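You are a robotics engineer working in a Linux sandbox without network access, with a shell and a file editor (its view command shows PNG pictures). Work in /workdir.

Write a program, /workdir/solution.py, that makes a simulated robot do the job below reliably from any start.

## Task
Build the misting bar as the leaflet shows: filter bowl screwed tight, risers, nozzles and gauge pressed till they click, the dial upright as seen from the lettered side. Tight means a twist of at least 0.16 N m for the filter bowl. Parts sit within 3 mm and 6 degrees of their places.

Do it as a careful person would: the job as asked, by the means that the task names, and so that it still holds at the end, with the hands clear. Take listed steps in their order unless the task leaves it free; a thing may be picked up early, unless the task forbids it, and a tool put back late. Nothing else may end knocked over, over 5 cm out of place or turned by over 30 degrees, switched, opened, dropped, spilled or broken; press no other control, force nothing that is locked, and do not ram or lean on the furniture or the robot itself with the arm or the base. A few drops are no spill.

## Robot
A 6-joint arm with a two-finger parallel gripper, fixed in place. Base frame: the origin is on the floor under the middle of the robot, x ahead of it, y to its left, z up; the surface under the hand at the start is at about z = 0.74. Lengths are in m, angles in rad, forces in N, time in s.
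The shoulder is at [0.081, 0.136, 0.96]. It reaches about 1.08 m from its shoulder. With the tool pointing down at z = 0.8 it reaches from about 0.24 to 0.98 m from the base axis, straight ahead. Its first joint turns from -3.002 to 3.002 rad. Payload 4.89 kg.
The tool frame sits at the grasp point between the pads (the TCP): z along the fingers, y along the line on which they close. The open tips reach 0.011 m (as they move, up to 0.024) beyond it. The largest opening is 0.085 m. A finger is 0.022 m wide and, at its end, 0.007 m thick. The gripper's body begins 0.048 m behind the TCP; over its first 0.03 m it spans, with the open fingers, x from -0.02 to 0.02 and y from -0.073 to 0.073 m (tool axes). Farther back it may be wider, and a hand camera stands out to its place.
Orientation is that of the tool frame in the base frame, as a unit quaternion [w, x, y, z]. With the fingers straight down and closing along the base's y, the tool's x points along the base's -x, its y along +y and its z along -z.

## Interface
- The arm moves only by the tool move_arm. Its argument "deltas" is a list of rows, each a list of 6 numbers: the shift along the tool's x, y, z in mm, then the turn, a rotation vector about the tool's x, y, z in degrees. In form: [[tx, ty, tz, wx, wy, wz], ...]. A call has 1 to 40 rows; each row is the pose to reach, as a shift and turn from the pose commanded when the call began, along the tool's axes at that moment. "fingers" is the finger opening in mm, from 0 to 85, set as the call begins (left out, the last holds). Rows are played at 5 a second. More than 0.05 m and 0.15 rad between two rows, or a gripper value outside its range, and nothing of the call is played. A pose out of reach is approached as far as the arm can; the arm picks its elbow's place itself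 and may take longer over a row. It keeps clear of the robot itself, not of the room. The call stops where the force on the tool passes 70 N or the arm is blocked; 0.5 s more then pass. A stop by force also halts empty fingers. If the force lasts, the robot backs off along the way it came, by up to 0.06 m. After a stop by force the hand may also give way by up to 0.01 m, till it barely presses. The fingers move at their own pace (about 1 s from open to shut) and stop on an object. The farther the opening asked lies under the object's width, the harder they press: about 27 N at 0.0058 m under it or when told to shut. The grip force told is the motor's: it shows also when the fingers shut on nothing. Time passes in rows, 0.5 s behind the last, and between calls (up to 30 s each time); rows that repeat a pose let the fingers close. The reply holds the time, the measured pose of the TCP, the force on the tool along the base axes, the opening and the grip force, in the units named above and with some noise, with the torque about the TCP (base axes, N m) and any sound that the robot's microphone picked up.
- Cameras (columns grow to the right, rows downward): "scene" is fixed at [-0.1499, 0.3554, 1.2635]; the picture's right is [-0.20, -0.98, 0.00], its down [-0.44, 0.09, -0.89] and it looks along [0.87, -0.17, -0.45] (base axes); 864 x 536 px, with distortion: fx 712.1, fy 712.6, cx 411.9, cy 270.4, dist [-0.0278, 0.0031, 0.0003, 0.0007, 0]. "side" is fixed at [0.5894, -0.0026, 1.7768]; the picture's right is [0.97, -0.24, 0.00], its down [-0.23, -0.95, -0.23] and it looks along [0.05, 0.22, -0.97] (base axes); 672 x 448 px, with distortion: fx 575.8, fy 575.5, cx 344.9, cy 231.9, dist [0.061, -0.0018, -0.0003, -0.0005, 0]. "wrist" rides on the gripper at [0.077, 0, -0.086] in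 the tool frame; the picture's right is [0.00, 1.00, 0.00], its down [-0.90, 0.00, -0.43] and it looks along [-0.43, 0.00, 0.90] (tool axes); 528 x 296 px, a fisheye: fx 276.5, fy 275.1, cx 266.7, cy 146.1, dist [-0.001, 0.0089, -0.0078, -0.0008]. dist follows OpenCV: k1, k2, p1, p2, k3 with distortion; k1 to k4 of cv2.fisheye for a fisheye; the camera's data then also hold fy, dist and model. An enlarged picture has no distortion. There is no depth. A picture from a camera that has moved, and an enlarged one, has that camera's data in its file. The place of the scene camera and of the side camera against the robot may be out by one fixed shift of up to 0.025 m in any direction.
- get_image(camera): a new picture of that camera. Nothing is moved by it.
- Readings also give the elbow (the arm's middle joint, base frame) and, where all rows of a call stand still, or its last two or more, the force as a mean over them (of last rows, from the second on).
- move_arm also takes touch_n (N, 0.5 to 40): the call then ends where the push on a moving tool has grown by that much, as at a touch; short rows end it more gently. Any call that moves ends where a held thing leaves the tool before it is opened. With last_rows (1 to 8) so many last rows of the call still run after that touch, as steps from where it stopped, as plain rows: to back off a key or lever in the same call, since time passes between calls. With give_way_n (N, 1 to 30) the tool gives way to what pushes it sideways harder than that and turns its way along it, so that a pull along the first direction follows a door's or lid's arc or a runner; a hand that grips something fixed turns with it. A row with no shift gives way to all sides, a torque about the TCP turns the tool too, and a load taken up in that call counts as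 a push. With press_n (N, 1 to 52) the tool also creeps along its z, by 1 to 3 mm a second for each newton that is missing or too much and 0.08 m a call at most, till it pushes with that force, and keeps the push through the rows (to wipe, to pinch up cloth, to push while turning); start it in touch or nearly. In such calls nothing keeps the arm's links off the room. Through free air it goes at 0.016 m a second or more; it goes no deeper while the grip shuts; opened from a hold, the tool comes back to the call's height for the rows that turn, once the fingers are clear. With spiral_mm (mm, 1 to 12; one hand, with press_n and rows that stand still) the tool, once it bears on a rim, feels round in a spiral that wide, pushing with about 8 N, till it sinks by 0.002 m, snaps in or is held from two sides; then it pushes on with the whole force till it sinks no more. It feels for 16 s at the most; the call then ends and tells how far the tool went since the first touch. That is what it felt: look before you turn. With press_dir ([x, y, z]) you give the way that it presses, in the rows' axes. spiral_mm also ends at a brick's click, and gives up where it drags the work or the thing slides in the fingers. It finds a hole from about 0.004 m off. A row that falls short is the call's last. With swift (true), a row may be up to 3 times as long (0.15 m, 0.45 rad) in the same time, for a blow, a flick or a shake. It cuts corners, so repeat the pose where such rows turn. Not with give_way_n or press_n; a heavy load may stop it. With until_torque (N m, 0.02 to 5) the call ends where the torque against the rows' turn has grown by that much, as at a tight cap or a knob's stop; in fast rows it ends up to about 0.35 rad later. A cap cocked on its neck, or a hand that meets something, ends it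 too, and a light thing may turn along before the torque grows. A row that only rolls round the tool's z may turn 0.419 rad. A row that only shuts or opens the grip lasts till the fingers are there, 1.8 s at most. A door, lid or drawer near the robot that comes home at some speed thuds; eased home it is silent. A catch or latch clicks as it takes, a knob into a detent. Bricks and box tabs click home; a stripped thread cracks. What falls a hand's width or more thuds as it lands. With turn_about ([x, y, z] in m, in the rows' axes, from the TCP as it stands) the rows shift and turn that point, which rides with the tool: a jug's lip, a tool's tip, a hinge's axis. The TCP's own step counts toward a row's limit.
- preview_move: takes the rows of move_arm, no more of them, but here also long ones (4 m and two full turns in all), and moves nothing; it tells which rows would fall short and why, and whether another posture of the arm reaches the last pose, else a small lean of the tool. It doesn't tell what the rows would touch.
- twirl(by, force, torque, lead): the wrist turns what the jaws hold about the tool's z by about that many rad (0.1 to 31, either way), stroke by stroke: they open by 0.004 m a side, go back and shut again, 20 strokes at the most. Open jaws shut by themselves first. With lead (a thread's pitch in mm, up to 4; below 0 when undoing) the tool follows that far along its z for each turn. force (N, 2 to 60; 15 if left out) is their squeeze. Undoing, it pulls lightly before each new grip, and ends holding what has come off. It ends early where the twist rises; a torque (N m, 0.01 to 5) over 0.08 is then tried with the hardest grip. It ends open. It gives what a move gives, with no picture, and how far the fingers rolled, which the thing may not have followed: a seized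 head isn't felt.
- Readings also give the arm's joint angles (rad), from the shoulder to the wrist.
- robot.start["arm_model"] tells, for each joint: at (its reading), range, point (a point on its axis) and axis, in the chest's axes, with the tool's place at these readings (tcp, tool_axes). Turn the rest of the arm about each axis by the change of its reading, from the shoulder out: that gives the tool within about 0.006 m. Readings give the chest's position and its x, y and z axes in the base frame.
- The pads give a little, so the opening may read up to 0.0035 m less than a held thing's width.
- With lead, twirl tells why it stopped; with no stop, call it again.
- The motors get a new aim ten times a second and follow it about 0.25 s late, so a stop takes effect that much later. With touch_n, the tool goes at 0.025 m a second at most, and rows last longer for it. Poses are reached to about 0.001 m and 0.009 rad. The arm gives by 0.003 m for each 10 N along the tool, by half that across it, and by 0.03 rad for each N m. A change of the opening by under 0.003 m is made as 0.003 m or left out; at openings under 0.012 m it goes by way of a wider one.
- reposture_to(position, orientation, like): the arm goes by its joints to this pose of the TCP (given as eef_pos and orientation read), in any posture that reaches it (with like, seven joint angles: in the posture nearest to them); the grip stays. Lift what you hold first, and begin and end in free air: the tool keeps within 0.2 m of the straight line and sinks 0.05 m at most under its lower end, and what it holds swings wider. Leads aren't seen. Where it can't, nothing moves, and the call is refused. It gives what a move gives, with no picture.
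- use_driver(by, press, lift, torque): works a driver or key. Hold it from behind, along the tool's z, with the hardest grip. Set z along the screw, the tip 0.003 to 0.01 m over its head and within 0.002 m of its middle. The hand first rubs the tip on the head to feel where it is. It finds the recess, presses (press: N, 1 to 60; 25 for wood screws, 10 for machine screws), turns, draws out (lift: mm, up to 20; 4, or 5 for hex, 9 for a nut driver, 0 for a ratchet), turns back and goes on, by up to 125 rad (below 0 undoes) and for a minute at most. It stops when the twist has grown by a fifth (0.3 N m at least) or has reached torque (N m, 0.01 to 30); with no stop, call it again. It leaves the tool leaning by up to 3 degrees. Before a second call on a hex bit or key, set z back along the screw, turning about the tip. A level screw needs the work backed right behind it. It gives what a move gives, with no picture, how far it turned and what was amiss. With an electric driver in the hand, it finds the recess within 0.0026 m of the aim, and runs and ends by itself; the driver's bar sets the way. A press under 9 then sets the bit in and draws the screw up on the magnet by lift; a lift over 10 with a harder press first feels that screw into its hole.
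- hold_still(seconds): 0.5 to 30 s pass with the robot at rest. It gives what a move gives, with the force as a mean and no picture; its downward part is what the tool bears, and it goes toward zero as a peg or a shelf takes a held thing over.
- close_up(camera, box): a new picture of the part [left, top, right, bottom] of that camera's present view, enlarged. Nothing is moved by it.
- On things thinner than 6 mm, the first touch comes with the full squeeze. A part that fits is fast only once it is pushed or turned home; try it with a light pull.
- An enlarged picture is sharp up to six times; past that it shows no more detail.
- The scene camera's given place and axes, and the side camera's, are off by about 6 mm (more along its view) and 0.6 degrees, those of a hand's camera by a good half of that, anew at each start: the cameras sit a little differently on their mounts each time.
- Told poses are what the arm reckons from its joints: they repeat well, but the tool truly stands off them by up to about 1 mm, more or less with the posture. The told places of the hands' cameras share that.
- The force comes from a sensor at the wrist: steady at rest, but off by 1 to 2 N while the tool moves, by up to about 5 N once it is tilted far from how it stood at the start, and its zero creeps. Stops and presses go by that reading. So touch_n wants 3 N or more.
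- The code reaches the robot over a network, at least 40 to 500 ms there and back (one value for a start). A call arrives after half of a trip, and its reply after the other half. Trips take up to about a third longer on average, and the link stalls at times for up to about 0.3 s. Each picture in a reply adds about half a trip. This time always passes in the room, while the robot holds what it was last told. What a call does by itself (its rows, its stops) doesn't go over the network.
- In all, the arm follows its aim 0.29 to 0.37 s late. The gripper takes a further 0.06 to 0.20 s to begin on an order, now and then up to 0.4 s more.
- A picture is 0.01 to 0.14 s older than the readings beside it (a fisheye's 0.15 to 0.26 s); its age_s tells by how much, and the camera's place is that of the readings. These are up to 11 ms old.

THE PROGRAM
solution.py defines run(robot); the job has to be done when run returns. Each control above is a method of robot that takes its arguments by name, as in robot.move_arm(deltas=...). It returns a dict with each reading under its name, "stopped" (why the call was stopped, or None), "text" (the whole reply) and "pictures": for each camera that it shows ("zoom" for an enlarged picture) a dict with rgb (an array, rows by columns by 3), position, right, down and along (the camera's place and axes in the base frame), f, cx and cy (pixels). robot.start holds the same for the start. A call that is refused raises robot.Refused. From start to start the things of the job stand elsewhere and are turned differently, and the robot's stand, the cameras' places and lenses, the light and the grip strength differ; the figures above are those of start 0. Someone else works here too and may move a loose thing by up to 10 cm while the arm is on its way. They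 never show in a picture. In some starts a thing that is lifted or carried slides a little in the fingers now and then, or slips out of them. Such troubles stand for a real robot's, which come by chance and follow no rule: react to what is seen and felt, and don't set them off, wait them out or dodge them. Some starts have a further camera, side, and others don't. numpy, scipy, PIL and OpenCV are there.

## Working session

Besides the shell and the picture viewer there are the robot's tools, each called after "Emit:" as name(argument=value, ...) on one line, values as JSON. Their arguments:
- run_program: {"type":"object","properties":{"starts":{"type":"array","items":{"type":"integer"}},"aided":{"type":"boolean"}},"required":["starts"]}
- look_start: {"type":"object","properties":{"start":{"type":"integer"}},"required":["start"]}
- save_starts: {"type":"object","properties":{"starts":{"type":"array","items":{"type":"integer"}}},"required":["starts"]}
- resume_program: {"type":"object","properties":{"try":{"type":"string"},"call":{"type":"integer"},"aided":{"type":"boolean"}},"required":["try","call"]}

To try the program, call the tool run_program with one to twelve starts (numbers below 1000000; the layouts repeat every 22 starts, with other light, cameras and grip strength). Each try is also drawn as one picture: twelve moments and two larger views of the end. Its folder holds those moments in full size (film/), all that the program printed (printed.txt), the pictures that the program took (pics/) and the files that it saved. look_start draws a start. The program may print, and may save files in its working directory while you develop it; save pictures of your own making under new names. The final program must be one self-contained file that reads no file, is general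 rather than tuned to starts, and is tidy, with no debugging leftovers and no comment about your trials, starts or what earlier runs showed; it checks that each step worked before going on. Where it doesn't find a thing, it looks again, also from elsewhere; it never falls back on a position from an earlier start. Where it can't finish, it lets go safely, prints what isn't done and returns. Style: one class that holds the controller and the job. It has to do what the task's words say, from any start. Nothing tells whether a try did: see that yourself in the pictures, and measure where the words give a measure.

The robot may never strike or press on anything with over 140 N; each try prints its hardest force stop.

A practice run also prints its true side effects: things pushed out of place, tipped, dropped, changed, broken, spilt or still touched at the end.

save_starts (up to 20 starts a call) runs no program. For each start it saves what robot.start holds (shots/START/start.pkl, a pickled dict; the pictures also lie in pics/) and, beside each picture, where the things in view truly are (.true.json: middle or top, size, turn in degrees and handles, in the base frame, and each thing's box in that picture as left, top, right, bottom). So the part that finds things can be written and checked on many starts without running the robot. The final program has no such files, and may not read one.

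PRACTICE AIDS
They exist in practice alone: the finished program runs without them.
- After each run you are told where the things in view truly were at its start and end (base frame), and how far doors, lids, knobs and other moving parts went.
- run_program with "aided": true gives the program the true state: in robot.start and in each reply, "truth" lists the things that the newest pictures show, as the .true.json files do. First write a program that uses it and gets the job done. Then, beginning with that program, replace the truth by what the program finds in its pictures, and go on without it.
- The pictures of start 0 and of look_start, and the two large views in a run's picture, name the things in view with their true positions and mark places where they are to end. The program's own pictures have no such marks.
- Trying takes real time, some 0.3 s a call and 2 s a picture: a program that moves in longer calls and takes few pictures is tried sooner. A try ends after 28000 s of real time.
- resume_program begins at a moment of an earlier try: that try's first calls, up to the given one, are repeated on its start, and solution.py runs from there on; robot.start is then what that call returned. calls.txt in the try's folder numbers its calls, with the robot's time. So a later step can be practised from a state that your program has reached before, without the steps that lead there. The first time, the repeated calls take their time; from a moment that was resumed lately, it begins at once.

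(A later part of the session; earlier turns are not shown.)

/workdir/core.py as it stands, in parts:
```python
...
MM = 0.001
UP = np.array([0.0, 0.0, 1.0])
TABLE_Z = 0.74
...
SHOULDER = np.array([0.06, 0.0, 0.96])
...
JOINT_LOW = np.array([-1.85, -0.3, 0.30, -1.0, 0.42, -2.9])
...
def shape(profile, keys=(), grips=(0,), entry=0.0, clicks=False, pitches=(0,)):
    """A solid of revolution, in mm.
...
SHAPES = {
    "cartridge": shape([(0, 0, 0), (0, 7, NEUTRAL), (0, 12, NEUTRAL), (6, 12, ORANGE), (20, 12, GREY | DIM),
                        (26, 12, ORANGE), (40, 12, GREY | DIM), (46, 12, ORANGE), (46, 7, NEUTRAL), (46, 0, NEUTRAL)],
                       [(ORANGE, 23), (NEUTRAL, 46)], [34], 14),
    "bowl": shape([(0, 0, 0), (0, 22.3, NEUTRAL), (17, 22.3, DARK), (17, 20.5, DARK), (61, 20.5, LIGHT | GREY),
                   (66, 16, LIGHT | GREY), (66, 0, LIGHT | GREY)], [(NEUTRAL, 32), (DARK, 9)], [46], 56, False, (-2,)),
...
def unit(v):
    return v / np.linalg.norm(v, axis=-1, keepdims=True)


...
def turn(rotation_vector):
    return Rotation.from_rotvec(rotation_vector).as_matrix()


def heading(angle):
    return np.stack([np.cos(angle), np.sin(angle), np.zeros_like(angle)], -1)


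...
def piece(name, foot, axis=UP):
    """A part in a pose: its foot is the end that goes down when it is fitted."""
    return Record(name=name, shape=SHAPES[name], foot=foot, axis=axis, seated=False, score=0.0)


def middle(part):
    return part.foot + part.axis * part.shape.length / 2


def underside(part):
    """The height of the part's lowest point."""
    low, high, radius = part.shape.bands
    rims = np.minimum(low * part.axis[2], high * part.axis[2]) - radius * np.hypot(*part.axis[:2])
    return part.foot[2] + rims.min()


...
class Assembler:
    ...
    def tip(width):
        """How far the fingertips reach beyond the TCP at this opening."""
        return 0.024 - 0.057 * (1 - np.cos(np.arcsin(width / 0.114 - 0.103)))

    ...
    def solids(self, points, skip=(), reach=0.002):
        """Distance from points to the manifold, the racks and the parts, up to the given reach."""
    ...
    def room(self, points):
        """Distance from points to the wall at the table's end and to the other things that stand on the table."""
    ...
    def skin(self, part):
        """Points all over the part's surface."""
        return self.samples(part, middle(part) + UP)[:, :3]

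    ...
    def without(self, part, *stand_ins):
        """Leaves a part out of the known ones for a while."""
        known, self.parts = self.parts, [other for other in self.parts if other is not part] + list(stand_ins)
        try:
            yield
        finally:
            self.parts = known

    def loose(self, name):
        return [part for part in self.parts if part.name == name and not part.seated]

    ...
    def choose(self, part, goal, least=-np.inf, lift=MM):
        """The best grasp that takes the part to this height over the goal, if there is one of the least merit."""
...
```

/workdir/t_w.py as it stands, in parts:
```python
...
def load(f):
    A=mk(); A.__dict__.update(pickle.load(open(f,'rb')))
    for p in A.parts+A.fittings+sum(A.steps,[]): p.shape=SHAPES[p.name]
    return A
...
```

Emit:
run_program(starts=[4000,4001,4002,4003,4004,4005,4006,4007,4008,4009,4010,4011])

```text
start 4000: the program ran to its end; ended at 791 s after 418 calls; force stops 0; side effects: none; picture: runs/060_start4000/film.png
truly, at the start (base frame, m): nozzle strainer middle [0.309, 0.885, 0.752], turned 171.0 degrees; nozzle strainer middle [0.354, 0.71, 0.752], turned -168.0 degrees; nozzle strainer middle [0.591, 0.639, 0.752], turned -13.0 degrees; nozzle strainer middle [0.232, 0.571, 0.752], turned 48.0 degrees; filter cartridge middle [0.62, 0.714, 0.763], turned 102.0 degrees; blue riser middle [0.208, 0.65, 0.799], turned 0.0 degrees; blue mist nozzle middle [0.098, 0.8, 0.751], turned 174.0 degrees; red riser middle [0.104, 0.65, 0.784], turned 0.0 degrees; red mist nozzle middle [0.307, 0.551, 0.751], turned -100.0 degrees; green riser middle [0.156, 0.65, 0.807], turned 0.0 degrees; green mist nozzle middle [0.0, 0.942, 0.751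], turned 70.0 degrees; yellow riser middle [0.26, 0.65, 0.792], turned 0.0 degrees; yellow mist nozzle middle [0.161, 0.726, 0.751], turned -82.0 degrees; pressure gauge middle [0.019, 0.791, 0.761], turned -4.0 degrees; filter bowl middle [0.655, 0.8, 0.762], turned -14.0 degrees; pumice jug middle [-0.041, 0.656, 0.803], turned -90.0 degrees
truly, at the end (base frame, m): nozzle strainer middle [0.339, 0.78, 0.889], turned 171.0 degrees; nozzle strainer middle [0.229, 0.78, 0.874], turned -153.0 degrees; nozzle strainer middle [0.394, 0.78, 0.859], turned 2.0 degrees; nozzle strainer middle [0.283, 0.78, 0.844], turned 48.0 degrees; filter cartridge middle [0.516, 0.781, 0.809], turned 117.0 degrees; blue riser middle [0.229, 0.78, 0.828], turned 0.0 degrees; blue mist nozzle middle [0.229, 0.78, 0.881], turned -160.0 degrees; red riser middle [0.284, 0.78, 0.813], turned -15.0 degrees; red mist nozzle middle [0.284, 0.78, 0.851], turned -98.0 degrees; green riser middle [0.339, 0.78, 0.835], turned -15.0 degrees; green mist nozzle middle [0.339, 0.78, 0.896], turned 172.0 degrees; yellow riser middle [0.394, 0.78, 0.82], turned 1.0 degrees; yellow mist nozzle middle [0.394, 0.78, 0.866], turned -112.0 degrees; pressure gauge middle [0.452, 0.78, 0.799], turned 1.0 degrees; filter bowl middle [0.516, 0.78, 0.809], turned -113.0 degrees; misting manifold middle [0.381, 0.78, 0.77], turned 0.0 degrees
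The misting bar is built.

start 4001: the program ran to its end; ended at 824 s after 421 calls; force stops 0; side effects: none; picture: runs/060_start4001/film.png
truly, at the start (base frame, m): nozzle strainer middle [0.315, 0.803, 0.752], turned -159.0 degrees; nozzle strainer middle [0.783, 0.564, 0.752], turned 83.0 degrees; nozzle strainer middle [0.475, 0.756, 0.752], turned 12.0 degrees; nozzle strainer middle [0.519, 0.798, 0.752], turned -141.0 degrees; filter cartridge middle [0.548, 0.591, 0.763], turned -172.0 degrees; blue riser middle [0.308, 0.55, 0.799], turned 0.0 degrees; blue mist nozzle middle [0.265, 0.709, 0.751], turned -109.0 degrees; red riser middle [0.204, 0.55, 0.784], turned 0.0 degrees; red mist nozzle middle [0.15, 0.843, 0.751], turned -161.0 degrees; green riser middle [0.256, 0.55, 0.807], turned 0.0 degrees; green mist nozzle middle [0.226, 0.656, 0.751], turned -8.0 degrees; yellow riser middle [0.36, 0.55, 0.792], turned 0.0 degrees; yellow mist nozzle middle [0.232, 0.598, 0.751], turned 102.0 degrees; pressure gauge middle [0.482, 0.466, 0.761], turned -53.0 degrees; filter bowl middle [0.639, 0.776, 0.762], turned -27.0 degrees; pumice jug middle [0.059, 0.556, 0.803], turned -90.0 degrees
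truly, at the end (base frame, m): nozzle strainer middle [0.439, 0.68, 0.889], turned 12.0 degrees; nozzle strainer middle [0.384, 0.68, 0.844], turned 113.0 degrees; nozzle strainer middle [0.329, 0.68, 0.874], turned 13.0 degrees; nozzle strainer middle [0.493, 0.679, 0.859], turned -141.0 degrees; filter cartridge middle [0.615, 0.679, 0.809], turned -172.0 degrees; blue riser middle [0.329, 0.68, 0.828], turned 0.0 degrees; blue mist nozzle middle [0.329, 0.68, 0.881], turned -79.0 degrees; red riser middle [0.384, 0.68, 0.813], turned 0.0 degrees; red mist nozzle middle [0.384, 0.68, 0.851], turned -99.0 degrees; green riser middle [0.439, 0.68, 0.835], turned 0.0 degrees; green mist nozzle middle [0.439, 0.68, 0.896], turned -143.0 degrees; yellow riser middle [0.494, 0.68, 0.82], turned 0.0 degrees; yellow mist nozzle middle [0.494, 0.68, 0.866], turned -93.0 degrees; pressure gauge middle [0.552, 0.679, 0.799], turned 0.0 degrees; filter bowl middle [0.616, 0.679, 0.809], turned -93.0 degrees; misting manifold middle [0.481, 0.68, 0.77], turned 0.0 degrees
bowl: it is not where it was
strainer: it slipped out of the fingers
The misting bar is built.

start 4002: the program ran to its end; ended at 983 s after 457 calls; force stops 0; side effects: none; picture: runs/060_start4002/film.png
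truly, at the start (base frame, m): nozzle strainer middle [0.734, 0.722, 0.752], turned 121.0 degrees; nozzle strainer middle [0.54, 0.53, 0.752], turned -58.0 degrees; nozzle strainer middle [0.35, 0.547, 0.752], turned 127.0 degrees; nozzle strainer middle [0.396, 0.545, 0.752], turned -128.0 degrees; filter cartridge middle [0.756, 0.777, 0.763], turned 65.0 degrees; blue riser middle [0.308, 0.6, 0.799], turned 0.0 degrees; blue mist nozzle middle [0.184, 0.737, 0.751], turned 80.0 degrees; red riser middle [0.204, 0.6, 0.784], turned 0.0 degrees; red mist nozzle middle [0.258, 0.742, 0.751], turned -79.0 degrees; green riser middle [0.256, 0.6, 0.807], turned 0.0 degrees; green mist nozzle middle [0.139, 0.91, 0.751], turned 137.0 degrees; yellow riser middle [0.36, 0.6, 0.792], turned 0.0 degrees; yellow mist nozzle middle [0.156, 0.634, 0.751], turned 81.0 degrees; pressure gauge middle [0.491, 0.525, 0.761], turned 81.0 degrees; filter bowl middle [0.622, 0.536, 0.762], turned -42.0 degrees; pumice jug middle [0.059, 0.606, 0.803], turned -90.0 degrees
truly, at the end (base frame, m): nozzle strainer middle [0.329, 0.73, 0.874], turned 150.0 degrees; nozzle strainer middle [0.384, 0.73, 0.844], turned -43.0 degrees; nozzle strainer middle [0.494, 0.729, 0.859], turned 126.0 degrees; nozzle strainer middle [0.439, 0.73, 0.889], turned -131.0 degrees; filter cartridge middle [0.616, 0.73, 0.809], turned 66.0 degrees; blue riser middle [0.329, 0.73, 0.828], turned 0.0 degrees; blue mist nozzle middle [0.329, 0.73, 0.881], turned -99.0 degrees; red riser middle [0.384, 0.73, 0.813], turned -15.0 degrees; red mist nozzle middle [0.384, 0.73, 0.851], turned -116.0 degrees; green riser middle [0.439, 0.73, 0.835], turned 2.0 degrees; green mist nozzle middle [0.438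, 0.73, 0.897], turned 129.0 degrees; yellow riser middle [0.494, 0.73, 0.82], turned 0.0 degrees; yellow mist nozzle middle [0.494, 0.73, 0.866], turned -39.0 degrees; pressure gauge middle [0.552, 0.73, 0.799], turned 0.0 degrees; filter bowl middle [0.616, 0.73, 0.809], turned -93.0 degrees; misting manifold middle [0.481, 0.73, 0.77], turned 0.0 degrees
green nozzle: it is not where it was
green nozzle: the way is blocked
The misting bar is built.

start 4003: the program ran to its end; ended at 840 s after 351 calls; force stops 0; side effects: none; picture: runs/060_start4003/film.png
truly, at the start (base frame, m): nozzle strainer middle [0.165, -0.479, 0.752], turned 162.0 degrees; nozzle strainer middle [0.528, -0.218, 0.752], turned -48.0 degrees; nozzle strainer middle [0.245, -0.476, 0.752], turned -75.0 degrees; nozzle strainer middle [0.217, -0.829, 0.752], turned 96.0 degrees; filter cartridge middle [0.3, -0.372, 0.763], turned -15.0 degrees; blue riser middle [0.419, -0.359, 0.799], turned -135.0 degrees; blue mist nozzle middle [0.538, -0.352, 0.751], turned -67.0 degrees; red riser middle [0.492, -0.286, 0.784], turned -135.0 degrees; red mist nozzle middle [0.359, -0.484, 0.751], turned 119.0 degrees; green riser middle [0.455, -0.322, 0.807], turned -135.0 degrees; green mist nozzle middle [0.493, -0.633, 0.751], turned 1.0 degrees; yellow riser middle [0.382, -0.396, 0.792], turned -135.0 degrees; yellow mist nozzle middle [0.572, -0.39, 0.751], turned -48.0 degrees; pressure gauge middle [0.573, -0.535, 0.761], turned -1.0 degrees; filter bowl middle [0.18, -0.751, 0.762], turned 110.0 degrees; pumice jug middle [0.599, -0.188, 0.803], turned 135.0 degrees
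truly, at the end (base frame, m): nozzle strainer middle [0.457, -0.505, 0.844], turned -168.0 degrees; nozzle strainer middle [0.379, -0.583, 0.859], turned -77.0 degrees; nozzle strainer middle [0.496, -0.466, 0.874], turned -46.0 degrees; nozzle strainer middle [0.418, -0.545, 0.889], turned 113.0 degrees; filter cartridge middle [0.293, -0.669, 0.809], turned -15.0 degrees; blue riser middle [0.496, -0.466, 0.828], turned -135.0 degrees; blue mist nozzle middle [0.495, -0.466, 0.881], turned 112.0 degrees; red riser middle [0.457, -0.505, 0.813], turned -151.0 degrees; red mist nozzle middle [0.457, -0.505, 0.851], turned 151.0 degrees; green riser middle [0.418, -0.544, 0.835], turned -150.0 degrees; green mist nozzle middle [0.418, -0.544, 0.896], turned 76.0 degrees; yellow riser middle [0.379, -0.583, 0.82], turned -134.0 degrees; yellow mist nozzle middle [0.379, -0.583, 0.866], turned 119.0 degrees; pressure gauge middle [0.338, -0.624, 0.799], turned -135.0 degrees; filter bowl middle [0.293, -0.669, 0.809], turned 140.0 degrees; misting manifold middle [0.388, -0.574, 0.77], turned -135.0 degrees
The misting bar is built.

start 4004: the program ran to its end; ended at 978 s after 412 calls; force stops 0; side effects: none; picture: runs/060_start4004/film.png
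truly, at the start (base frame, m): nozzle strainer middle [0.87, 0.11, 0.752], turned 108.0 degrees; nozzle strainer middle [0.683, 0.105, 0.752], turned 121.0 degrees; nozzle strainer middle [0.956, 0.25, 0.752], turned 73.0 degrees; nozzle strainer middle [0.803, 0.36, 0.752], turned -39.0 degrees; filter cartridge middle [0.629, 0.128, 0.763], turned 88.0 degrees; blue riser middle [0.536, 0.313, 0.799], turned -45.0 degrees; blue mist nozzle middle [0.398, 0.353, 0.751], turned 58.0 degrees; red riser middle [0.462, 0.386, 0.784], turned -45.0 degrees; red mist nozzle middle [0.667, 0.254, 0.751], turned 3.0 degrees; green riser middle [0.499, 0.349, 0.807], turned -45.0 degrees; green mist nozzle middle [0.591, 0.447, 0.751], turned 101.0 degrees; yellow riser middle [0.573, 0.276, 0.792], turned -45.0 degrees; yellow mist nozzle middle [0.519, 0.384, 0.751], turned -65.0 degrees; pressure gauge middle [0.733, 0.165, 0.761], turned -177.0 degrees; filter bowl middle [0.835, 0.032, 0.762], turned -43.0 degrees; pumice jug middle [0.364, 0.493, 0.803], turned -135.0 degrees
truly, at the end (base frame, m): nozzle strainer middle [0.682, 0.35, 0.844], turned 125.0 degrees; nozzle strainer middle [0.643, 0.389, 0.874], turned 152.0 degrees; nozzle strainer middle [0.76, 0.273, 0.859], turned 73.0 degrees; nozzle strainer middle [0.721, 0.312, 0.889], turned -38.0 degrees; filter cartridge middle [0.846, 0.187, 0.809], turned 88.0 degrees; blue riser middle [0.643, 0.389, 0.828], turned -46.0 degrees; blue mist nozzle middle [0.643, 0.389, 0.881], turned 178.0 degrees; red riser middle [0.682, 0.351, 0.813], turned -60.0 degrees; red mist nozzle middle [0.682, 0.351, 0.851], turned -133.0 degrees; green riser middle [0.721, 0.312, 0.835], turned -60.0 degrees; green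 mist nozzle middle [0.721, 0.312, 0.896], turned 161.0 degrees; yellow riser middle [0.76, 0.273, 0.82], turned -45.0 degrees; yellow mist nozzle middle [0.76, 0.273, 0.866], turned 148.0 degrees; pressure gauge middle [0.801, 0.232, 0.799], turned -45.0 degrees; filter bowl middle [0.846, 0.187, 0.809], turned -143.0 degrees; misting manifold middle [0.751, 0.282, 0.77], turned -45.0 degrees
blue nozzle: it sits badly in the fingers
blue nozzle: it sits badly in the fingers
The misting bar is built.

start 4005: the program ran to its end; ended at 1062 s after 495 calls; force stops 0; side effects: none; picture: runs/060_start4005/film.png
truly, at the start (base frame, m): nozzle strainer middle [0.325, 0.75, 0.752], turned 90.0 degrees; nozzle strainer middle [0.394, 0.751, 0.752], turned 36.0 degrees; nozzle strainer middle [0.444, 0.676, 0.759], turned -45.0 degrees; nozzle strainer middle [0.611, 0.616, 0.752], turned -27.0 degrees; filter cartridge middle [0.661, 0.757, 0.763], turned -107.0 degrees; blue riser middle [0.258, 0.7, 0.799], turned 0.0 degrees; blue mist nozzle middle [0.032, 0.853, 0.751], turned -95.0 degrees; red riser middle [0.154, 0.7, 0.784], turned 0.0 degrees; red mist nozzle middle [0.196, 0.882, 0.751], turned 3.0 degrees; green riser middle [0.206, 0.7, 0.807], turned 0.0 degrees; green mist nozzle middle [0.101, 0.819, 0.751], turned -38.0 degrees; yellow riser middle [0.31, 0.7, 0.792], turned 0.0 degrees; yellow mist nozzle middle [0.173, 0.831, 0.751], turned 88.0 degrees; pressure gauge middle [0.353, 0.638, 0.761], turned 167.0 degrees; filter bowl middle [0.683, 0.833, 0.762], turned 13.0 degrees
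truly, at the end (base frame, m): nozzle strainer middle [0.39, 0.83, 0.889], turned 178.0 degrees; nozzle strainer middle [0.279, 0.83, 0.874], turned 51.0 degrees; nozzle strainer middle [0.334, 0.83, 0.844], turned -29.0 degrees; nozzle strainer middle [0.445, 0.829, 0.859], turned -25.0 degrees; filter cartridge middle [0.567, 0.83, 0.809], turned -92.0 degrees; blue riser middle [0.279, 0.83, 0.828], turned 1.0 degrees; blue mist nozzle middle [0.279, 0.83, 0.881], turned 28.0 degrees; red riser middle [0.334, 0.83, 0.813], turned -15.0 degrees; red mist nozzle middle [0.334, 0.83, 0.851], turned -86.0 degrees; green riser middle [0.389, 0.83, 0.835], turned -90.0 degrees; green mist nozzle middle [0.389, 0.83, 0.896], turned -178.0 degrees; yellow riser middle [0.444, 0.83, 0.82], turned -1.0 degrees; yellow mist nozzle middle [0.444, 0.83, 0.866], turned -108.0 degrees; pressure gauge middle [0.502, 0.83, 0.799], turned 0.0 degrees; filter bowl middle [0.566, 0.83, 0.809], turned -139.0 degrees; misting manifold middle [0.432, 0.83, 0.77], turned 0.0 degrees
The misting bar is built.

start 4006: the program ran to its end; ended at 886 s after 386 calls; force stops 0; side effects: none; picture: runs/060_start4006/film.png
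truly, at the start (base frame, m): nozzle strainer middle [0.659, 0.007, 0.752], turned 25.0 degrees; nozzle strainer middle [0.58, -0.281, 0.752], turned -64.0 degrees; nozzle strainer middle [0.778, -0.471, 0.752], turned -125.0 degrees; nozzle strainer middle [0.753, -0.568, 0.752], turned -37.0 degrees; filter cartridge middle [0.498, -0.413, 0.763], turned 165.0 degrees; blue riser middle [0.55, -0.058, 0.799], turned -90.0 degrees; blue mist nozzle middle [0.447, -0.046, 0.751], turned -77.0 degrees; red riser middle [0.55, 0.046, 0.784], turned -90.0 degrees; red mist nozzle middle [0.707, -0.009, 0.751], turned 100.0 degrees; green riser middle [0.55, -0.006, 0.807], turned -90.0 degrees; green mist nozzle middle [0.736, 0.064, 0.751], turned -160.0 degrees; yellow riser middle [0.55, -0.11, 0.792], turned -90.0 degrees; yellow mist nozzle middle [0.601, -0.04, 0.751], turned 82.0 degrees; pressure gauge middle [0.47, -0.114, 0.761], turned 152.0 degrees; filter bowl middle [0.563, -0.529, 0.762], turned 75.0 degrees; pumice jug middle [0.556, 0.191, 0.803], turned 180.0 degrees
truly, at the end (base frame, m): nozzle strainer middle [0.68, -0.189, 0.889], turned 10.0 degrees; nozzle strainer middle [0.68, -0.134, 0.844], turned -49.0 degrees; nozzle strainer middle [0.681, -0.079, 0.874], turned -110.0 degrees; nozzle strainer middle [0.68, -0.244, 0.859], turned -22.0 degrees; filter cartridge middle [0.68, -0.366, 0.809], turned 178.0 degrees; blue riser middle [0.68, -0.079, 0.828], turned -90.0 degrees; blue mist nozzle middle [0.68, -0.079, 0.881], turned 178.0 degrees; red riser middle [0.68, -0.134, 0.813], turned -105.0 degrees; red mist nozzle middle [0.68, -0.134, 0.851], turned -138.0 degrees; green riser middle [0.68, -0.189, 0.835], turned -105.0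 degrees; green mist nozzle middle [0.68, -0.189, 0.896], turned 125.0 degrees; yellow riser middle [0.68, -0.244, 0.82], turned -90.0 degrees; yellow mist nozzle middle [0.68, -0.244, 0.866], turned 166.0 degrees; pressure gauge middle [0.68, -0.302, 0.799], turned -90.0 degrees; filter bowl middle [0.68, -0.366, 0.809], turned -171.0 degrees; misting manifold middle [0.68, -0.232, 0.77], turned -90.0 degrees
bowl: it is not where it was
The misting bar is built.

start 4007: the program ran to its end; ended at 923 s after 379 calls; force stops 0; side effects: none; picture: runs/060_start4007/film.png
truly, at the start (base frame, m): nozzle strainer middle [0.347, -0.737, 0.752], turned -16.0 degrees; nozzle strainer middle [0.223, -0.758, 0.752], turned 78.0 degrees; nozzle strainer middle [0.365, -0.42, 0.752], turned -66.0 degrees; nozzle strainer middle [0.261, -0.794, 0.752], turned 18.0 degrees; filter cartridge middle [0.266, -0.337, 0.763], turned -102.0 degrees; blue riser middle [0.419, -0.288, 0.799], turned -135.0 degrees; blue mist nozzle middle [0.645, -0.373, 0.751], turned -121.0 degrees; red riser middle [0.492, -0.215, 0.784], turned -135.0 degrees; red mist nozzle middle [0.345, -0.27, 0.751], turned 91.0 degrees; green riser middle [0.455, -0.252, 0.807], turned -135.0 degrees; green mist nozzle middle [0.514, -0.304, 0.751], turned 63.0 degrees; yellow riser middle [0.382, -0.325, 0.792], turned -135.0 degrees; yellow mist nozzle middle [0.479, -0.595, 0.751], turned -20.0 degrees; pressure gauge middle [0.63, -0.278, 0.761], turned -90.0 degrees; filter bowl middle [0.125, -0.591, 0.762], turned 137.0 degrees
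truly, at the end (base frame, m): nozzle strainer middle [0.379, -0.511, 0.859], turned -2.0 degrees; nozzle strainer middle [0.496, -0.394, 0.874], turned 109.0 degrees; nozzle strainer middle [0.457, -0.433, 0.844], turned -51.0 degrees; nozzle strainer middle [0.417, -0.473, 0.889], turned 31.0 degrees; filter cartridge middle [0.293, -0.597, 0.809], turned -104.0 degrees; blue riser middle [0.496, -0.395, 0.828], turned -135.0 degrees; blue mist nozzle middle [0.496, -0.395, 0.881], turned -106.0 degrees; red riser middle [0.457, -0.434, 0.813], turned -150.0 degrees; red mist nozzle middle [0.457, -0.434, 0.851], turned -91.0 degrees; green riser middle [0.418, -0.472, 0.835], turned -149.0 degrees; green mist nozzle middle [0.418, -0.472, 0.896], turned -102.0 degrees; yellow riser middle [0.379, -0.511, 0.82], turned -149.0 degrees; yellow mist nozzle middle [0.379, -0.511, 0.866], turned 176.0 degrees; pressure gauge middle [0.338, -0.552, 0.799], turned -135.0 degrees; filter bowl middle [0.292, -0.597, 0.809], turned 106.0 degrees; misting manifold middle [0.388, -0.502, 0.77], turned -135.0 degrees
The misting bar is built.

start 4008: the program ran to its end; ended at 409 s after 206 calls; force stops 0; side effects: none; picture: runs/060_start4008/film.png
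truly, at the start (base frame, m): nozzle strainer middle [0.35, 0.511, 0.752], turned 172.0 degrees; nozzle strainer middle [0.668, 0.778, 0.752], turned 33.0 degrees; nozzle strainer middle [0.423, 0.513, 0.752], turned -143.0 degrees; nozzle strainer middle [0.653, 0.537, 0.752], turned -73.0 degrees; filter cartridge middle [0.666, 0.684, 0.763], turned -119.0 degrees; blue riser middle [0.258, 0.6, 0.799], turned 0.0 degrees; blue mist nozzle middle [0.202, 0.527, 0.751], turned -5.0 degrees; red riser middle [0.154, 0.6, 0.784], turned 0.0 degrees; red mist nozzle middle [0.182, 0.699, 0.751], turned -80.0 degrees; green riser middle [0.206, 0.6, 0.807], turned 0.0 degrees; green mist nozzle middle [0.446, 0.653, 0.751], turned -34.0 degrees; yellow riser middle [0.31, 0.6, 0.792], turned 0.0 degrees; yellow mist nozzle middle [0.146, 0.771, 0.751], turned 109.0 degrees; pressure gauge middle [0.124, 0.698, 0.761], turned 134.0 degrees; filter bowl middle [0.615, 0.857, 0.762], turned 9.0 degrees; pumice jug middle [0.009, 0.606, 0.803], turned -90.0 degrees
truly, at the end (base frame, m): nozzle strainer middle [0.35, 0.511, 0.752], turned 172.0 degrees; nozzle strainer middle [0.668, 0.778, 0.752], turned 33.0 degrees; nozzle strainer middle [0.423, 0.513, 0.752], turned -143.0 degrees; nozzle strainer middle [0.653, 0.537, 0.752], turned -73.0 degrees; filter cartridge middle [0.566, 0.731, 0.809], turned -118.0 degrees; blue riser middle [0.258, 0.6, 0.799], turned 0.0 degrees; blue mist nozzle middle [0.202, 0.527, 0.751], turned -5.0 degrees; red riser middle [0.154, 0.6, 0.784], turned 0.0 degrees; red mist nozzle middle [0.182, 0.699, 0.751], turned -80.0 degrees; green riser middle [0.206, 0.6, 0.807], turned 0.0 degrees; green mist nozzle middle [0.446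, 0.653, 0.751], turned -34.0 degrees; yellow riser middle [0.31, 0.6, 0.792], turned 0.0 degrees; yellow mist nozzle middle [0.146, 0.771, 0.751], turned 109.0 degrees; pressure gauge middle [0.124, 0.698, 0.761], turned 134.0 degrees; filter bowl middle [0.694, 0.873, 0.762], turned -57.0 degrees; misting manifold middle [0.432, 0.73, 0.77], turned 0.0 degrees
bowl: the fingers did not close on it
bowl: it is not where it was
bowl: there is no way to grasp it
bowl: there is no way to grasp it
bowl: there is no way to grasp it
bowl: there is no way to grasp it
bowl: there is no way to grasp it
bowl: there is no way to grasp it
bowl: there is no way to grasp it
bowl: there is no way to grasp it
bowl: there is no way to grasp it
bowl: there is no way to grasp it
bowl: there is no way to grasp it
bowl: there is no way to grasp it
bowl: there is no way to grasp it
bowl: there is no way to grasp it
bowl: there is no way to grasp it
bowl: there is no way to grasp it
bowl: there is no way to grasp it
bowl: there is no way to grasp it
bowl: there is no way to grasp it
bowl: there is no way to grasp it
bowl: there is no way to grasp it
bowl: there is no way to grasp it
Not fitted: bowl, gauge, red riser, yellow riser, blue riser, green riser, strainer, strainer, strainer, strainer, red nozzle, yellow nozzle, blue nozzle, green nozzle.

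start 4009: the program ran to its end; ended at 905 s after 423 calls; force stops 0; side effects: none; picture: runs/060_start4009/film.png
truly, at the start (base frame, m): nozzle strainer middle [0.798, 0.641, 0.752], turned -104.0 degrees; nozzle strainer middle [0.684, 0.574, 0.752], turned -176.0 degrees; nozzle strainer middle [0.677, 0.63, 0.752], turned 35.0 degrees; nozzle strainer middle [0.56, 0.652, 0.752], turned -135.0 degrees; filter cartridge middle [0.493, 0.528, 0.763], turned 114.0 degrees; blue riser middle [0.308, 0.6, 0.799], turned 0.0 degrees; blue mist nozzle middle [0.434, 0.538, 0.751], turned 57.0 degrees; red riser middle [0.204, 0.6, 0.784], turned 0.0 degrees; red mist nozzle middle [0.186, 0.694, 0.751], turned 113.0 degrees; green riser middle [0.256, 0.6, 0.807], turned 0.0 degrees; green mist nozzle middle [0.163, 0.532, 0.751], turned 117.0 degrees; yellow riser middle [0.36, 0.6, 0.792], turned 0.0 degrees; yellow mist nozzle middle [0.337, 0.505, 0.751], turned -23.0 degrees; pressure gauge middle [0.501, 0.832, 0.761], turned -25.0 degrees; filter bowl middle [0.757, 0.733, 0.762], turned 11.0 degrees
truly, at the end (base frame, m): nozzle strainer middle [0.439, 0.731, 0.889], turned -89.0 degrees; nozzle strainer middle [0.494, 0.73, 0.859], turned -152.0 degrees; nozzle strainer middle [0.328, 0.731, 0.874], turned 64.0 degrees; nozzle strainer middle [0.384, 0.731, 0.844], turned -120.0 degrees; filter cartridge middle [0.616, 0.731, 0.809], turned 130.0 degrees; blue riser middle [0.329, 0.73, 0.828], turned 0.0 degrees; blue mist nozzle middle [0.329, 0.73, 0.881], turned -102.0 degrees; red riser middle [0.384, 0.73, 0.813], turned -15.0 degrees; red mist nozzle middle [0.384, 0.73, 0.851], turned -81.0 degrees; green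 riser middle [0.439, 0.73, 0.835], turned 1.0 degrees; green mist nozzle middle [0.439, 0.73, 0.896], turned -140.0 degrees; yellow riser middle [0.494, 0.73, 0.82], turned 1.0 degrees; yellow mist nozzle middle [0.494, 0.73, 0.866], turned -98.0 degrees; pressure gauge middle [0.552, 0.73, 0.799], turned -1.0 degrees; filter bowl middle [0.616, 0.73, 0.809], turned -132.0 degrees; misting manifold middle [0.481, 0.73, 0.77], turned 0.0 degrees
gauge: it is not where it was
The misting bar is built.

start 4010: the program ran to its end; ended at 830 s after 344 calls; force stops 0; side effects: none; picture: runs/060_start4010/film.png
truly, at the start (base frame, m): nozzle strainer middle [0.452, 0.826, 0.752], turned 41.0 degrees; nozzle strainer middle [0.652, 0.626, 0.752], turned 141.0 degrees; nozzle strainer middle [0.439, 0.545, 0.752], turned 69.0 degrees; nozzle strainer middle [0.583, 0.505, 0.752], turned 61.0 degrees; filter cartridge middle [0.669, 0.739, 0.763], turned 159.0 degrees; blue riser middle [0.258, 0.6, 0.799], turned 0.0 degrees; blue mist nozzle middle [0.287, 0.817, 0.751], turned -28.0 degrees; red riser middle [0.154, 0.6, 0.784], turned 0.0 degrees; red mist nozzle middle [0.119, 0.659, 0.751], turned -11.0 degrees; green riser middle [0.206, 0.6, 0.807], turned 0.0 degrees; green mist nozzle middle [0.378, 0.515, 0.751], turned -109.0 degrees; yellow riser middle [0.31, 0.6, 0.792], turned 0.0 degrees; yellow mist nozzle middle [0.151, 0.525, 0.751], turned 98.0 degrees; pressure gauge middle [0.183, 0.784, 0.761], turned 45.0 degrees; filter bowl middle [0.695, 0.551, 0.762], turned 147.0 degrees; pumice jug middle [0.009, 0.606, 0.803], turned -90.0 degrees
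truly, at the end (base frame, m): nozzle strainer middle [0.278, 0.73, 0.874], turned 56.0 degrees; nozzle strainer middle [0.389, 0.73, 0.889], turned 156.0 degrees; nozzle strainer middle [0.444, 0.73, 0.859], turned 76.0 degrees; nozzle strainer middle [0.334, 0.731, 0.844], turned 91.0 degrees; filter cartridge middle [0.566, 0.73, 0.809], turned 158.0 degrees; blue riser middle [0.279, 0.73, 0.828], turned 1.0 degrees; blue mist nozzle middle [0.279, 0.73, 0.881], turned -88.0 degrees; red riser middle [0.334, 0.73, 0.813], turned -15.0 degrees; red mist nozzle middle [0.334, 0.73, 0.851], turned -101.0 degrees; green riser middle [0.389, 0.73, 0.835], turned -14.0 degrees; green mist nozzle middle [0.389, 0.73, 0.896], turned -127.0 degrees; yellow riser middle [0.444, 0.73, 0.82], turned 1.0 degrees; yellow mist nozzle middle [0.444, 0.73, 0.866], turned -118.0 degrees; pressure gauge middle [0.502, 0.73, 0.799], turned 0.0 degrees; filter bowl middle [0.566, 0.73, 0.809], turned -60.0 degrees; misting manifold middle [0.432, 0.73, 0.77], turned 0.0 degrees
The misting bar is built.

start 4011: the program ran to its end; ended at 802 s after 397 calls; force stops 0; side effects: none; picture: runs/060_start4011/film.png
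truly, at the start (base frame, m): nozzle strainer middle [0.054, 0.712, 0.752], turned -97.0 degrees; nozzle strainer middle [0.093, 0.749, 0.752], turned 116.0 degrees; nozzle strainer middle [0.498, 0.695, 0.752], turned 59.0 degrees; nozzle strainer middle [0.379, 0.701, 0.752], turned -76.0 degrees; filter cartridge middle [0.604, 0.643, 0.763], turned 140.0 degrees; blue riser middle [0.158, 0.65, 0.799], turned 0.0 degrees; blue mist nozzle middle [0.043, 0.811, 0.751], turned -130.0 degrees; red riser middle [0.054, 0.65, 0.784], turned 0.0 degrees; red mist nozzle middle [0.268, 0.886, 0.751], turned 27.0 degrees; green riser middle [0.106, 0.65, 0.807], turned 0.0 degrees; green mist nozzle middle [-0.015, 0.935, 0.751], turned 95.0 degrees; yellow riser middle [0.21, 0.65, 0.792], turned 0.0 degrees; yellow mist nozzle middle [0.288, 0.558, 0.751], turned -130.0 degrees; pressure gauge middle [0.134, 0.565, 0.761], turned 51.0 degrees; filter bowl middle [0.376, 0.572, 0.762], turned -117.0 degrees; pumice jug middle [-0.091, 0.656, 0.803], turned -90.0 degrees
truly, at the end (base frame, m): nozzle strainer middle [0.288, 0.779, 0.889], turned -111.0 degrees; nozzle strainer middle [0.178, 0.78, 0.874], turned 116.0 degrees; nozzle strainer middle [0.344, 0.78, 0.859], turned 74.0 degrees; nozzle strainer middle [0.233, 0.779, 0.844], turned -62.0 degrees; filter cartridge middle [0.466, 0.779, 0.809], turned 158.0 degrees; blue riser middle [0.179, 0.78, 0.828], turned 0.0 degrees; blue mist nozzle middle [0.179, 0.78, 0.882], turned -100.0 degrees; red riser middle [0.234, 0.78, 0.813], turned -16.0 degrees; red mist nozzle middle [0.234, 0.78, 0.851], turned -96.0 degrees; green riser middle [0.289, 0.779, 0.835], turned -15.0 degrees; green mist nozzle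 middle [0.289, 0.779, 0.896], turned 177.0 degrees; yellow riser middle [0.344, 0.779, 0.82], turned 0.0 degrees; yellow mist nozzle middle [0.344, 0.779, 0.866], turned -85.0 degrees; pressure gauge middle [0.402, 0.779, 0.799], turned -1.0 degrees; filter bowl middle [0.466, 0.778, 0.809], turned -102.0 degrees; misting manifold middle [0.331, 0.779, 0.77], turned 0.0 degrees
The misting bar is built.
```

```bash
cd /workdir && cp solution.py solution_060.py && sed -n 45,100p runs/060_start4008/calls.txt | tr '\n' ';'; ls runs/060_start4008/pics | sed -n 20,60p | tr '\n' ' '
```

```text
45 99.8 s move_arm;46 101.7 s move_arm;47 102.9 s move_arm;48 104.7 s move_arm;49 106.5 s move_arm;50 106.6 s close_up;51 109.8 s move_arm;52 109.9 s close_up;53 111.2 s move_arm;54 111.4 s close_up;55 114.2 s move_arm;56 117.7 s move_arm;57 119.5 s move_arm;58 120.7 s move_arm;59 122.5 s move_arm;60 124.3 s move_arm;61 125.9 s move_arm;62 126.0 s close_up;63 127.6 s move_arm;64 127.7 s close_up;65 133.7 s move_arm;66 133.8 s close_up;67 136.5 s move_arm;68 136.7 s close_up;69 145.6 s move_arm;70 146.6 s move_arm;71 146.8 s close_up;72 148.7 s move_arm;73 148.8 s close_up;74 153.3 s move_arm;75 153.4 s close_up;76 154.9 s move_arm;77 155.1 s close_up;78 160.4 s move_arm;79 160.5 s close_up;80 162.0 s move_arm;81 162.1 s close_up;82 168.4 s move_arm;83 168.5 s close_up;84 170.0 s move_arm;85 170.1 s close_up;86 176.3 s move_arm;87 176.4 s close_up;88 177.9 s move_arm;89 178.0 s close_up;90 182.9 s move_arm;91 183.0 s close_up;92 184.5 s move_arm;93 184.6 s close_up;94 190.1 s move_arm;95 190.2 s close_up;96 191.8 s move_arm;97 191.9 s close_up;98 200.6 s move_arm;99 200.8 s close_up;100 205.3 s move_arm;014_zoom.png 017_zoom.json 017_zoom.png 018_zoom.json 018_zoom.png 021_zoom.json 021_zoom.png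 022_zoom.json 022_zoom.png 024_zoom.json 024_zoom.png 025_zoom.json 025_zoom.png 028_zoom.json 028_zoom.png 029_zoom.json 029_zoom.png 031_zoom.json 031_zoom.png 032_zoom.json 032_zoom.png 035_zoom.json 035_zoom.png 037_zoom.json 037_zoom.png 040_zoom.json 040_zoom.png 043_zoom.json 043_zoom.png 045_zoom.json 045_zoom.png 054_zoom.json 054_zoom.png 062_zoom.json 062_zoom.png 065_zoom.json 065_zoom.png 067_zoom.json 067_zoom.png 077_zoom.json 077_zoom.png 
```

View /workdir/runs/060_start4008/film.png

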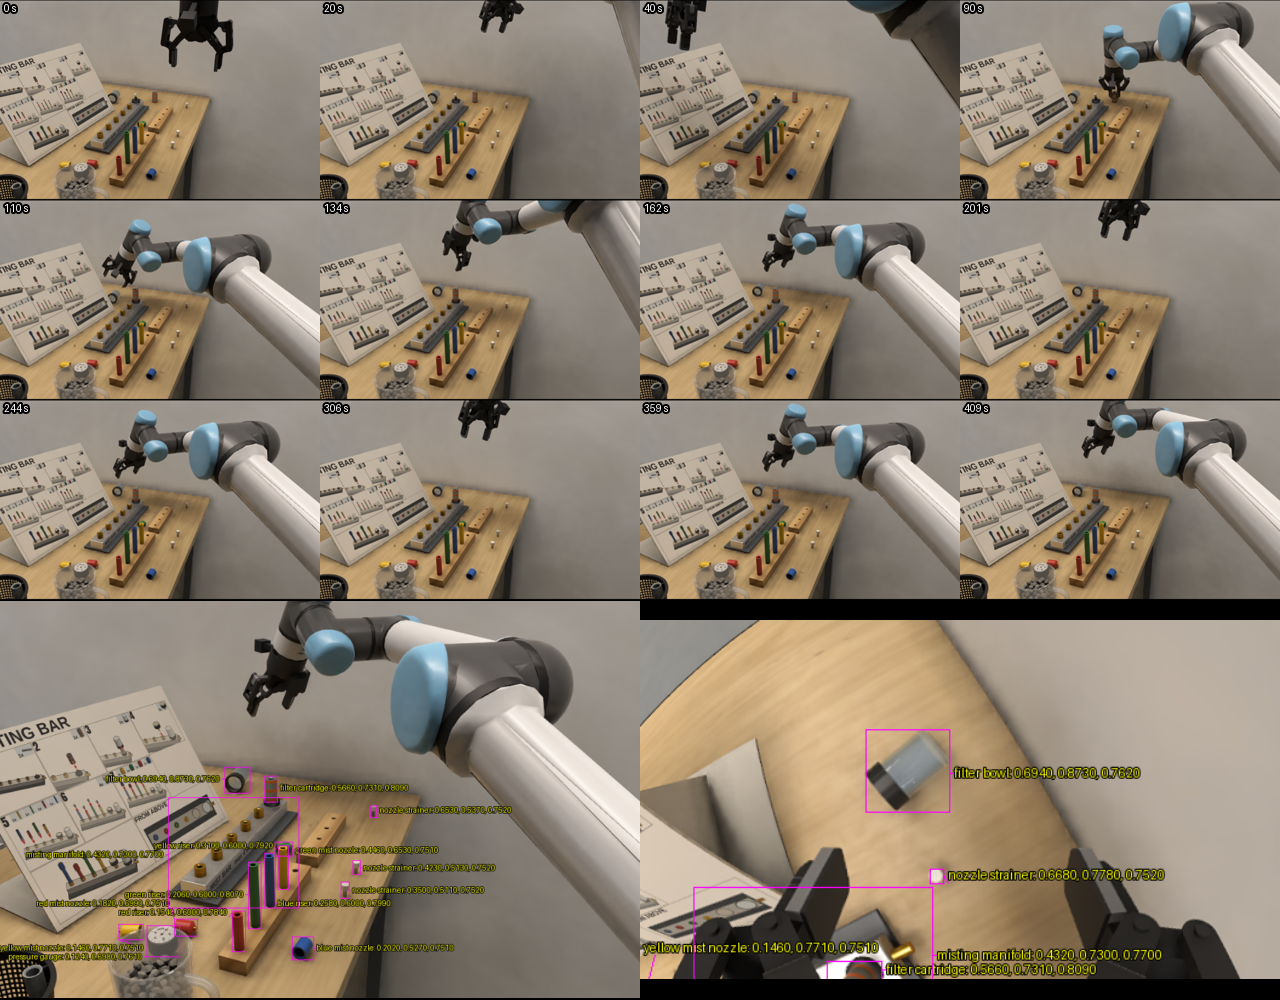

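```bash
cd /workdir && export OMP_NUM_THREADS=1 && cat t_w.py | head -20; python3 - <<'E'
import glob,re,os
best={}
for f in sorted(glob.glob('runs/0[3-5]*/ck_*.pkl')):
    d=os.path.dirname(f); s=int(d.split('start')[1]); n=int(f.split('ck_')[1][:-4])
    if d.startswith(('runs/058','runs/059')): continue
    if n<45: best[s%22]=f
print(len(best)); print(best)
E
```

```text
from dev import *
import pickle
def load(f):
    A=mk(); A.__dict__.update(pickle.load(open(f,'rb')))
    for p in A.parts+A.fittings+sum(A.steps,[]): p.shape=SHAPES[p.name]
    return A
if __name__=='__main__':
  for f in ('runs/047_start404/ck_344.pkl','runs/047_start401/ck_498.pkl'):
    A=load(f); p=[q for q in A.loose('strainer') if abs(q.axis[2])<0.5][0]
    print(f,'end',A.table_end,'foot',(p.foot-A.origin)@A.axes,p.axis@A.axes,p.foot,[( (r.middle-A.origin)@A.axes,r.half) for r in A.racks])
    skin=A.samples(p,middle(p)+UP)[:,:3]; print(A.solids(skin,[p]).min(),A.room(skin).min())
    side=across(p.axis)[0]
    for way in (side,-side,np.cross(side,UP),-np.cross(side,UP)):
        out=[]
        for d in (0.01,0.02,0.035,0.05,0.07):
            m=piece(p.name,p.foot+d*way,p.axis); skin=A.samples(m,middle(m)+UP)[:,:3]
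            with A.without(p,m): pl=A.choose(m,m)
            out.append((round(float(A.solids(skin,[p]).min()),4),round(float(A.room(skin).min()),3),pl and round(float(pl.merit),2)))
        print(np.round(way@A.axes,2),out)
17
{15: 'runs/057_start3051/ck_33.pkl', 18: 'runs/030_start304/ck_33.pkl', 19: 'runs/057_start3011/ck_33.pkl', 20: 'runs/030_start306/ck_33.pkl', 0: 'runs/030_start308/ck_33.pkl', 1: 'runs/045_start2003/ck_33.pkl', 2: 'runs/057_start3016/ck_33.pkl', 3: 'runs/057_start3017/ck_33.pkl', 4: 'runs/057_start3018/ck_33.pkl', 13: 'runs/043_start1311/ck_33.pkl', 21: 'runs/043_start1385/ck_33.pkl', 8: 'runs/047_start404/ck_33.pkl', 5: 'runs/057_start3019/ck_33.pkl', 6: 'runs/047_start402/ck_33.pkl', 7: 'runs/047_start403/ck_33.pkl', 9: 'runs/047_start405/ck_33.pkl', 10: 'runs/047_start406/ck_33.pkl'}
```

```bash
cd /workdir && export OMP_NUM_THREADS=1 && cat > t_mv.py <<'E'
from t_w import *
import glob,os,sys
def layouts():
    best={}
    for f in sorted(glob.glob('runs/0[3-5]*/ck_*.pkl')):
        d=os.path.dirname(f); s=int(d.split('start')[1]); n=int(f.split('ck_')[1][:-4])
        if n<45 and not d.startswith(('runs/058','runs/059')): best[s%22]=f
    return best
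def cases(half=None,n=12):
    for L,f in sorted(layouts().items()):
        if half is not None and L%2!=half: continue
        A=load(f); A.views=[]; rng=np.random.default_rng(L)
        for p in list(A.parts):
            if 'riser' in p.name: continue
            for k in range(n):
                mid=middle(p)+rng.uniform(0.04,0.1)*heading(rng.uniform(0,6.283)); ax=turn(rng.uniform(0,6.283)*UP)@p.axis
                if abs(ax[2])<0.5: ax=unit(ax*[1,1,0]); ax=np.cos(p.shape.pitches[0])*ax+np.sin(p.shape.pitches[0])*UP
                m=piece(p.name,mid-ax*p.shape.length/2,ax); m.foot[2]+=TABLE_Z-underside(m); sk=A.skin(m)
                if min(A.solids(sk,[p],0.02).min(),A.room(sk).min())<0.012 or ((sk-A.origin)@A.axes)[:,1].min()<A.table_front+0.01: continue
                yield L,A,p,m,np.hypot(*(middle(m)-SHOULDER)[:2])
if __name__=='__main__':
    tot={}
    for L,A,p,m,r in cases(int(sys.argv[1])):
        kind=p.name.split()[-1]; t=tot.setdefault(kind,[0,0,0]); t[0]+=1
        if r<0.97: continue
        t[1]+=1
        with A.without(p,m): pl=A.choose(m,m)
        if pl is None:
            t[2]+=1; out=unit((middle(m)-SHOULDER)*[1,1,0])
            print(L,kind,round(r,3),'axis out',round(m.axis@out,2),((middle(m)-A.origin)@A.axes).round(2),flush=True)
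    print(tot)
E
(timeout 560 python3 t_mv.py 0 > /tmp/a.txt & timeout 560 python3 t_mv.py 1 > /tmp/b.txt; wait); cat /tmp/a.txt /tmp/b.txt
```

```text
4 bowl 1.102 axis out 0.75 [0.18 0.22 0.02]
4 bowl 1.063 axis out -0.41 [0.21 0.16 0.02]
4 bowl 1.063 axis out 0.63 [0.18 0.18 0.02]
10 cartridge 1.108 axis out -0.0 [0.26 0.14 0.02]
10 cartridge 1.117 axis out -0.0 [0.29 0.13 0.02]
10 cartridge 1.115 axis out 0.0 [0.28 0.13 0.02]
10 strainer 1.043 axis out -0.01 [0.25 0.06 0.01]
10 strainer 1.098 axis out -0.02 [0.31 0.08 0.01]
18 nozzle 0.992 axis out -0.8 [-0.38  0.21  0.01]
18 nozzle 1.014 axis out 0.83 [-0.42  0.23  0.01]
18 nozzle 0.996 axis out -0.09 [-0.38  0.22  0.01]
20 cartridge 1.092 axis out -0.01 [0.32 0.07 0.02]
20 cartridge 1.084 axis out -0.01 [0.28 0.1  0.02]
20 cartridge 1.106 axis out 0.01 [0.27 0.13 0.02]
20 cartridge 1.09 axis out -0.0 [0.28 0.1  0.02]
{'nozzle': [167, 3, 3], 'cartridge': [68, 25, 7], 'bowl': [29, 4, 3], 'strainer': [187, 16, 2], 'gauge': [29, 1, 0]}
1 bowl 1.114 axis out 0.53 [0.29 0.06 0.02]
1 bowl 1.099 axis out 1.0 [0.24 0.08 0.02]
1 bowl 1.082 axis out 0.88 [0.27 0.04 0.02]
1 bowl 1.099 axis out 0.61 [0.25 0.08 0.02]
1 bowl 1.095 axis out -0.68 [0.3  0.04 0.02]
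7 nozzle 1.006 axis out -0.05 [-0.38  0.22  0.01]
13 nozzle 0.987 axis out -0.15 [-0.2   0.33  0.01]
19 bowl 1.046 axis out -0.15 [0.23 0.14 0.02]
{'nozzle': [221, 7, 2], 'cartridge': [37, 2, 0], 'gauge': [45, 3, 0], 'bowl': [43, 15, 6], 'strainer': [229, 5, 0]}
```

```bash
cd /workdir && export OMP_NUM_THREADS=1 && cat > t_mv2.py <<'E'
from t_mv import *
import core
def grasps(self, form):
    grid = np.meshgrid(np.radians(np.arange(-165, 181, 15)), np.array([-10, -7.5, -4, 0, 4, 7.5, 10]) * MM,
                       np.array([0.5, 2, 3.5, 5, 6.5, 8, 10, 13, 18]) * MM, form.grips)
    angle, aside, deep, grip = (g.ravel() for g in grid)
    axis = np.stack([np.sin(angle), 0 * angle, -np.cos(angle)], -1)
    foot = np.stack([aside, 0 * aside, self.tip(form.girth) - deep], -1) - grip[:, None] * axis
    heights = np.arange(0.25, form.length / MM, 0.5) * MM
    line = foot[:, None] + heights[:, None] * axis[:, None]
    back = self.tip(form.girth) - line[..., 2]
    on_pad = np.minimum.reduce([0.011 - np.abs(line[..., 0]), back, 0.037 - back])
    excess = np.interp(heights, form.h, form.r) - np.interp(grip, form.h, form.r)[:, None]
    contact = np.sum(np.clip(on_pad / 0.005, 0, 1) * (np.abs(excess) < 0.3 * MM), axis=1) * 0.5 * MM
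    keep = (contact > 2 * MM) & ~np.any((on_pad > -0.003) & (excess > 0.3 * MM), axis=1)
    keep &= (grip == form.grips[0]) | (aside == 0) & ((np.abs(axis[:, 0]) > 0.6)|(axis[:,2]>0)&(form is SHAPES['bowl']))
    keep &= (np.abs(aside) < 0.008) | (np.abs(axis[:, 0]) > 0.8) & (form is SHAPES["strainer"])
    firm = np.sqrt(np.minimum(contact / min(contact.max(), 0.02), 1)) - 8 * np.abs(aside)
    firm -= 2 * np.abs(deep - 0.013) + 0.3 * (grip != form.grips[0])
    central = (aside == 0) & (deep > 0.009)
    return Record(foot=foot[keep], axis=axis[keep], firm=firm[keep], central=central[keep])
C=[]
for L,f in sorted(layouts().items()):
    A=load(f); A.views=[]; rng=np.random.default_rng(L); p=A.loose('bowl')[0]
    for k in range(60):
        mid=middle(p)+rng.uniform(0.04,0.1)*heading(rng.uniform(0,6.283)); ax=heading(rng.uniform(0,6.283))
        m=piece(p.name,mid-ax*p.shape.length/2,ax); m.foot[2]+=TABLE_Z-underside(m); sk=A.skin(m); r=np.hypot(*(middle(m)-SHOULDER)[:2])
        if min(A.solids(sk,[p],0.02).min(),A.room(sk).min())<0.012 or not 1.0<r<1.09: continue
        C.append((r,L,A,p,m))
    if L==4:
        for a in (20,30,40,50):
            ax=heading(np.radians(a)); m=piece('bowl',np.array([0.694,0.873,0.762])-0.033*ax,ax); C.append((1.0789,-4,A,p,m))
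C.sort(key=lambda c:c[0]); print(len(C))
def test(c):
    r,L,A,p,m=c
    with A.without(p,m): return A.choose(m,m) is not None
base=[test(c) for c in C]; bad=[c for c,b in zip(C,base) if not b]; print('bad',len(bad))
res=[]
core.JOINT_LOW[2]=0.17; res.append([test(c) for c in bad]); core.JOINT_LOW[2]=0.3
Assembler.grasps=grasps; SHAPES['bowl'].grips=np.array([46,10,5,58])*MM
res.append([test(c) for c in bad]); core.JOINT_LOW[2]=0.17; res.append([test(c) for c in bad])
for c,*v in zip(bad,*res): print(c[1],round(c[0],3),round(c[4].axis@unit((middle(c[4])-SHOULDER)*[1,1,0]),2),*map(int,v))
E
timeout 570 python3 t_mv2.py
```

```text
75
bad 25
4 1.043 0.03 0 0 0
4 1.045 0.18 0 0 1
4 1.046 -0.18 0 0 0
1 1.048 0.53 0 1 1
18 1.049 0.24 0 0 1
4 1.057 0.69 0 1 1
4 1.066 -0.54 1 1 1
4 1.067 0.32 0 0 0
5 1.068 -0.35 0 0 0
1 1.069 -0.74 0 0 0
5 1.07 0.36 0 0 0
1 1.071 -0.12 0 0 0
18 1.073 0.9 0 1 1
1 1.073 0.6 0 0 0
-4 1.079 0.83 0 1 1
-4 1.079 0.91 0 1 1
-4 1.079 0.97 0 1 1
-4 1.079 1.0 0 0 0
1 1.08 -0.82 1 1 1
18 1.08 0.54 0 0 0
5 1.084 -0.1 0 0 0
1 1.084 0.67 0 0 1
4 1.085 0.9 0 1 1
5 1.086 0.62 0 0 0
1 1.087 -0.25 0 0 0
```

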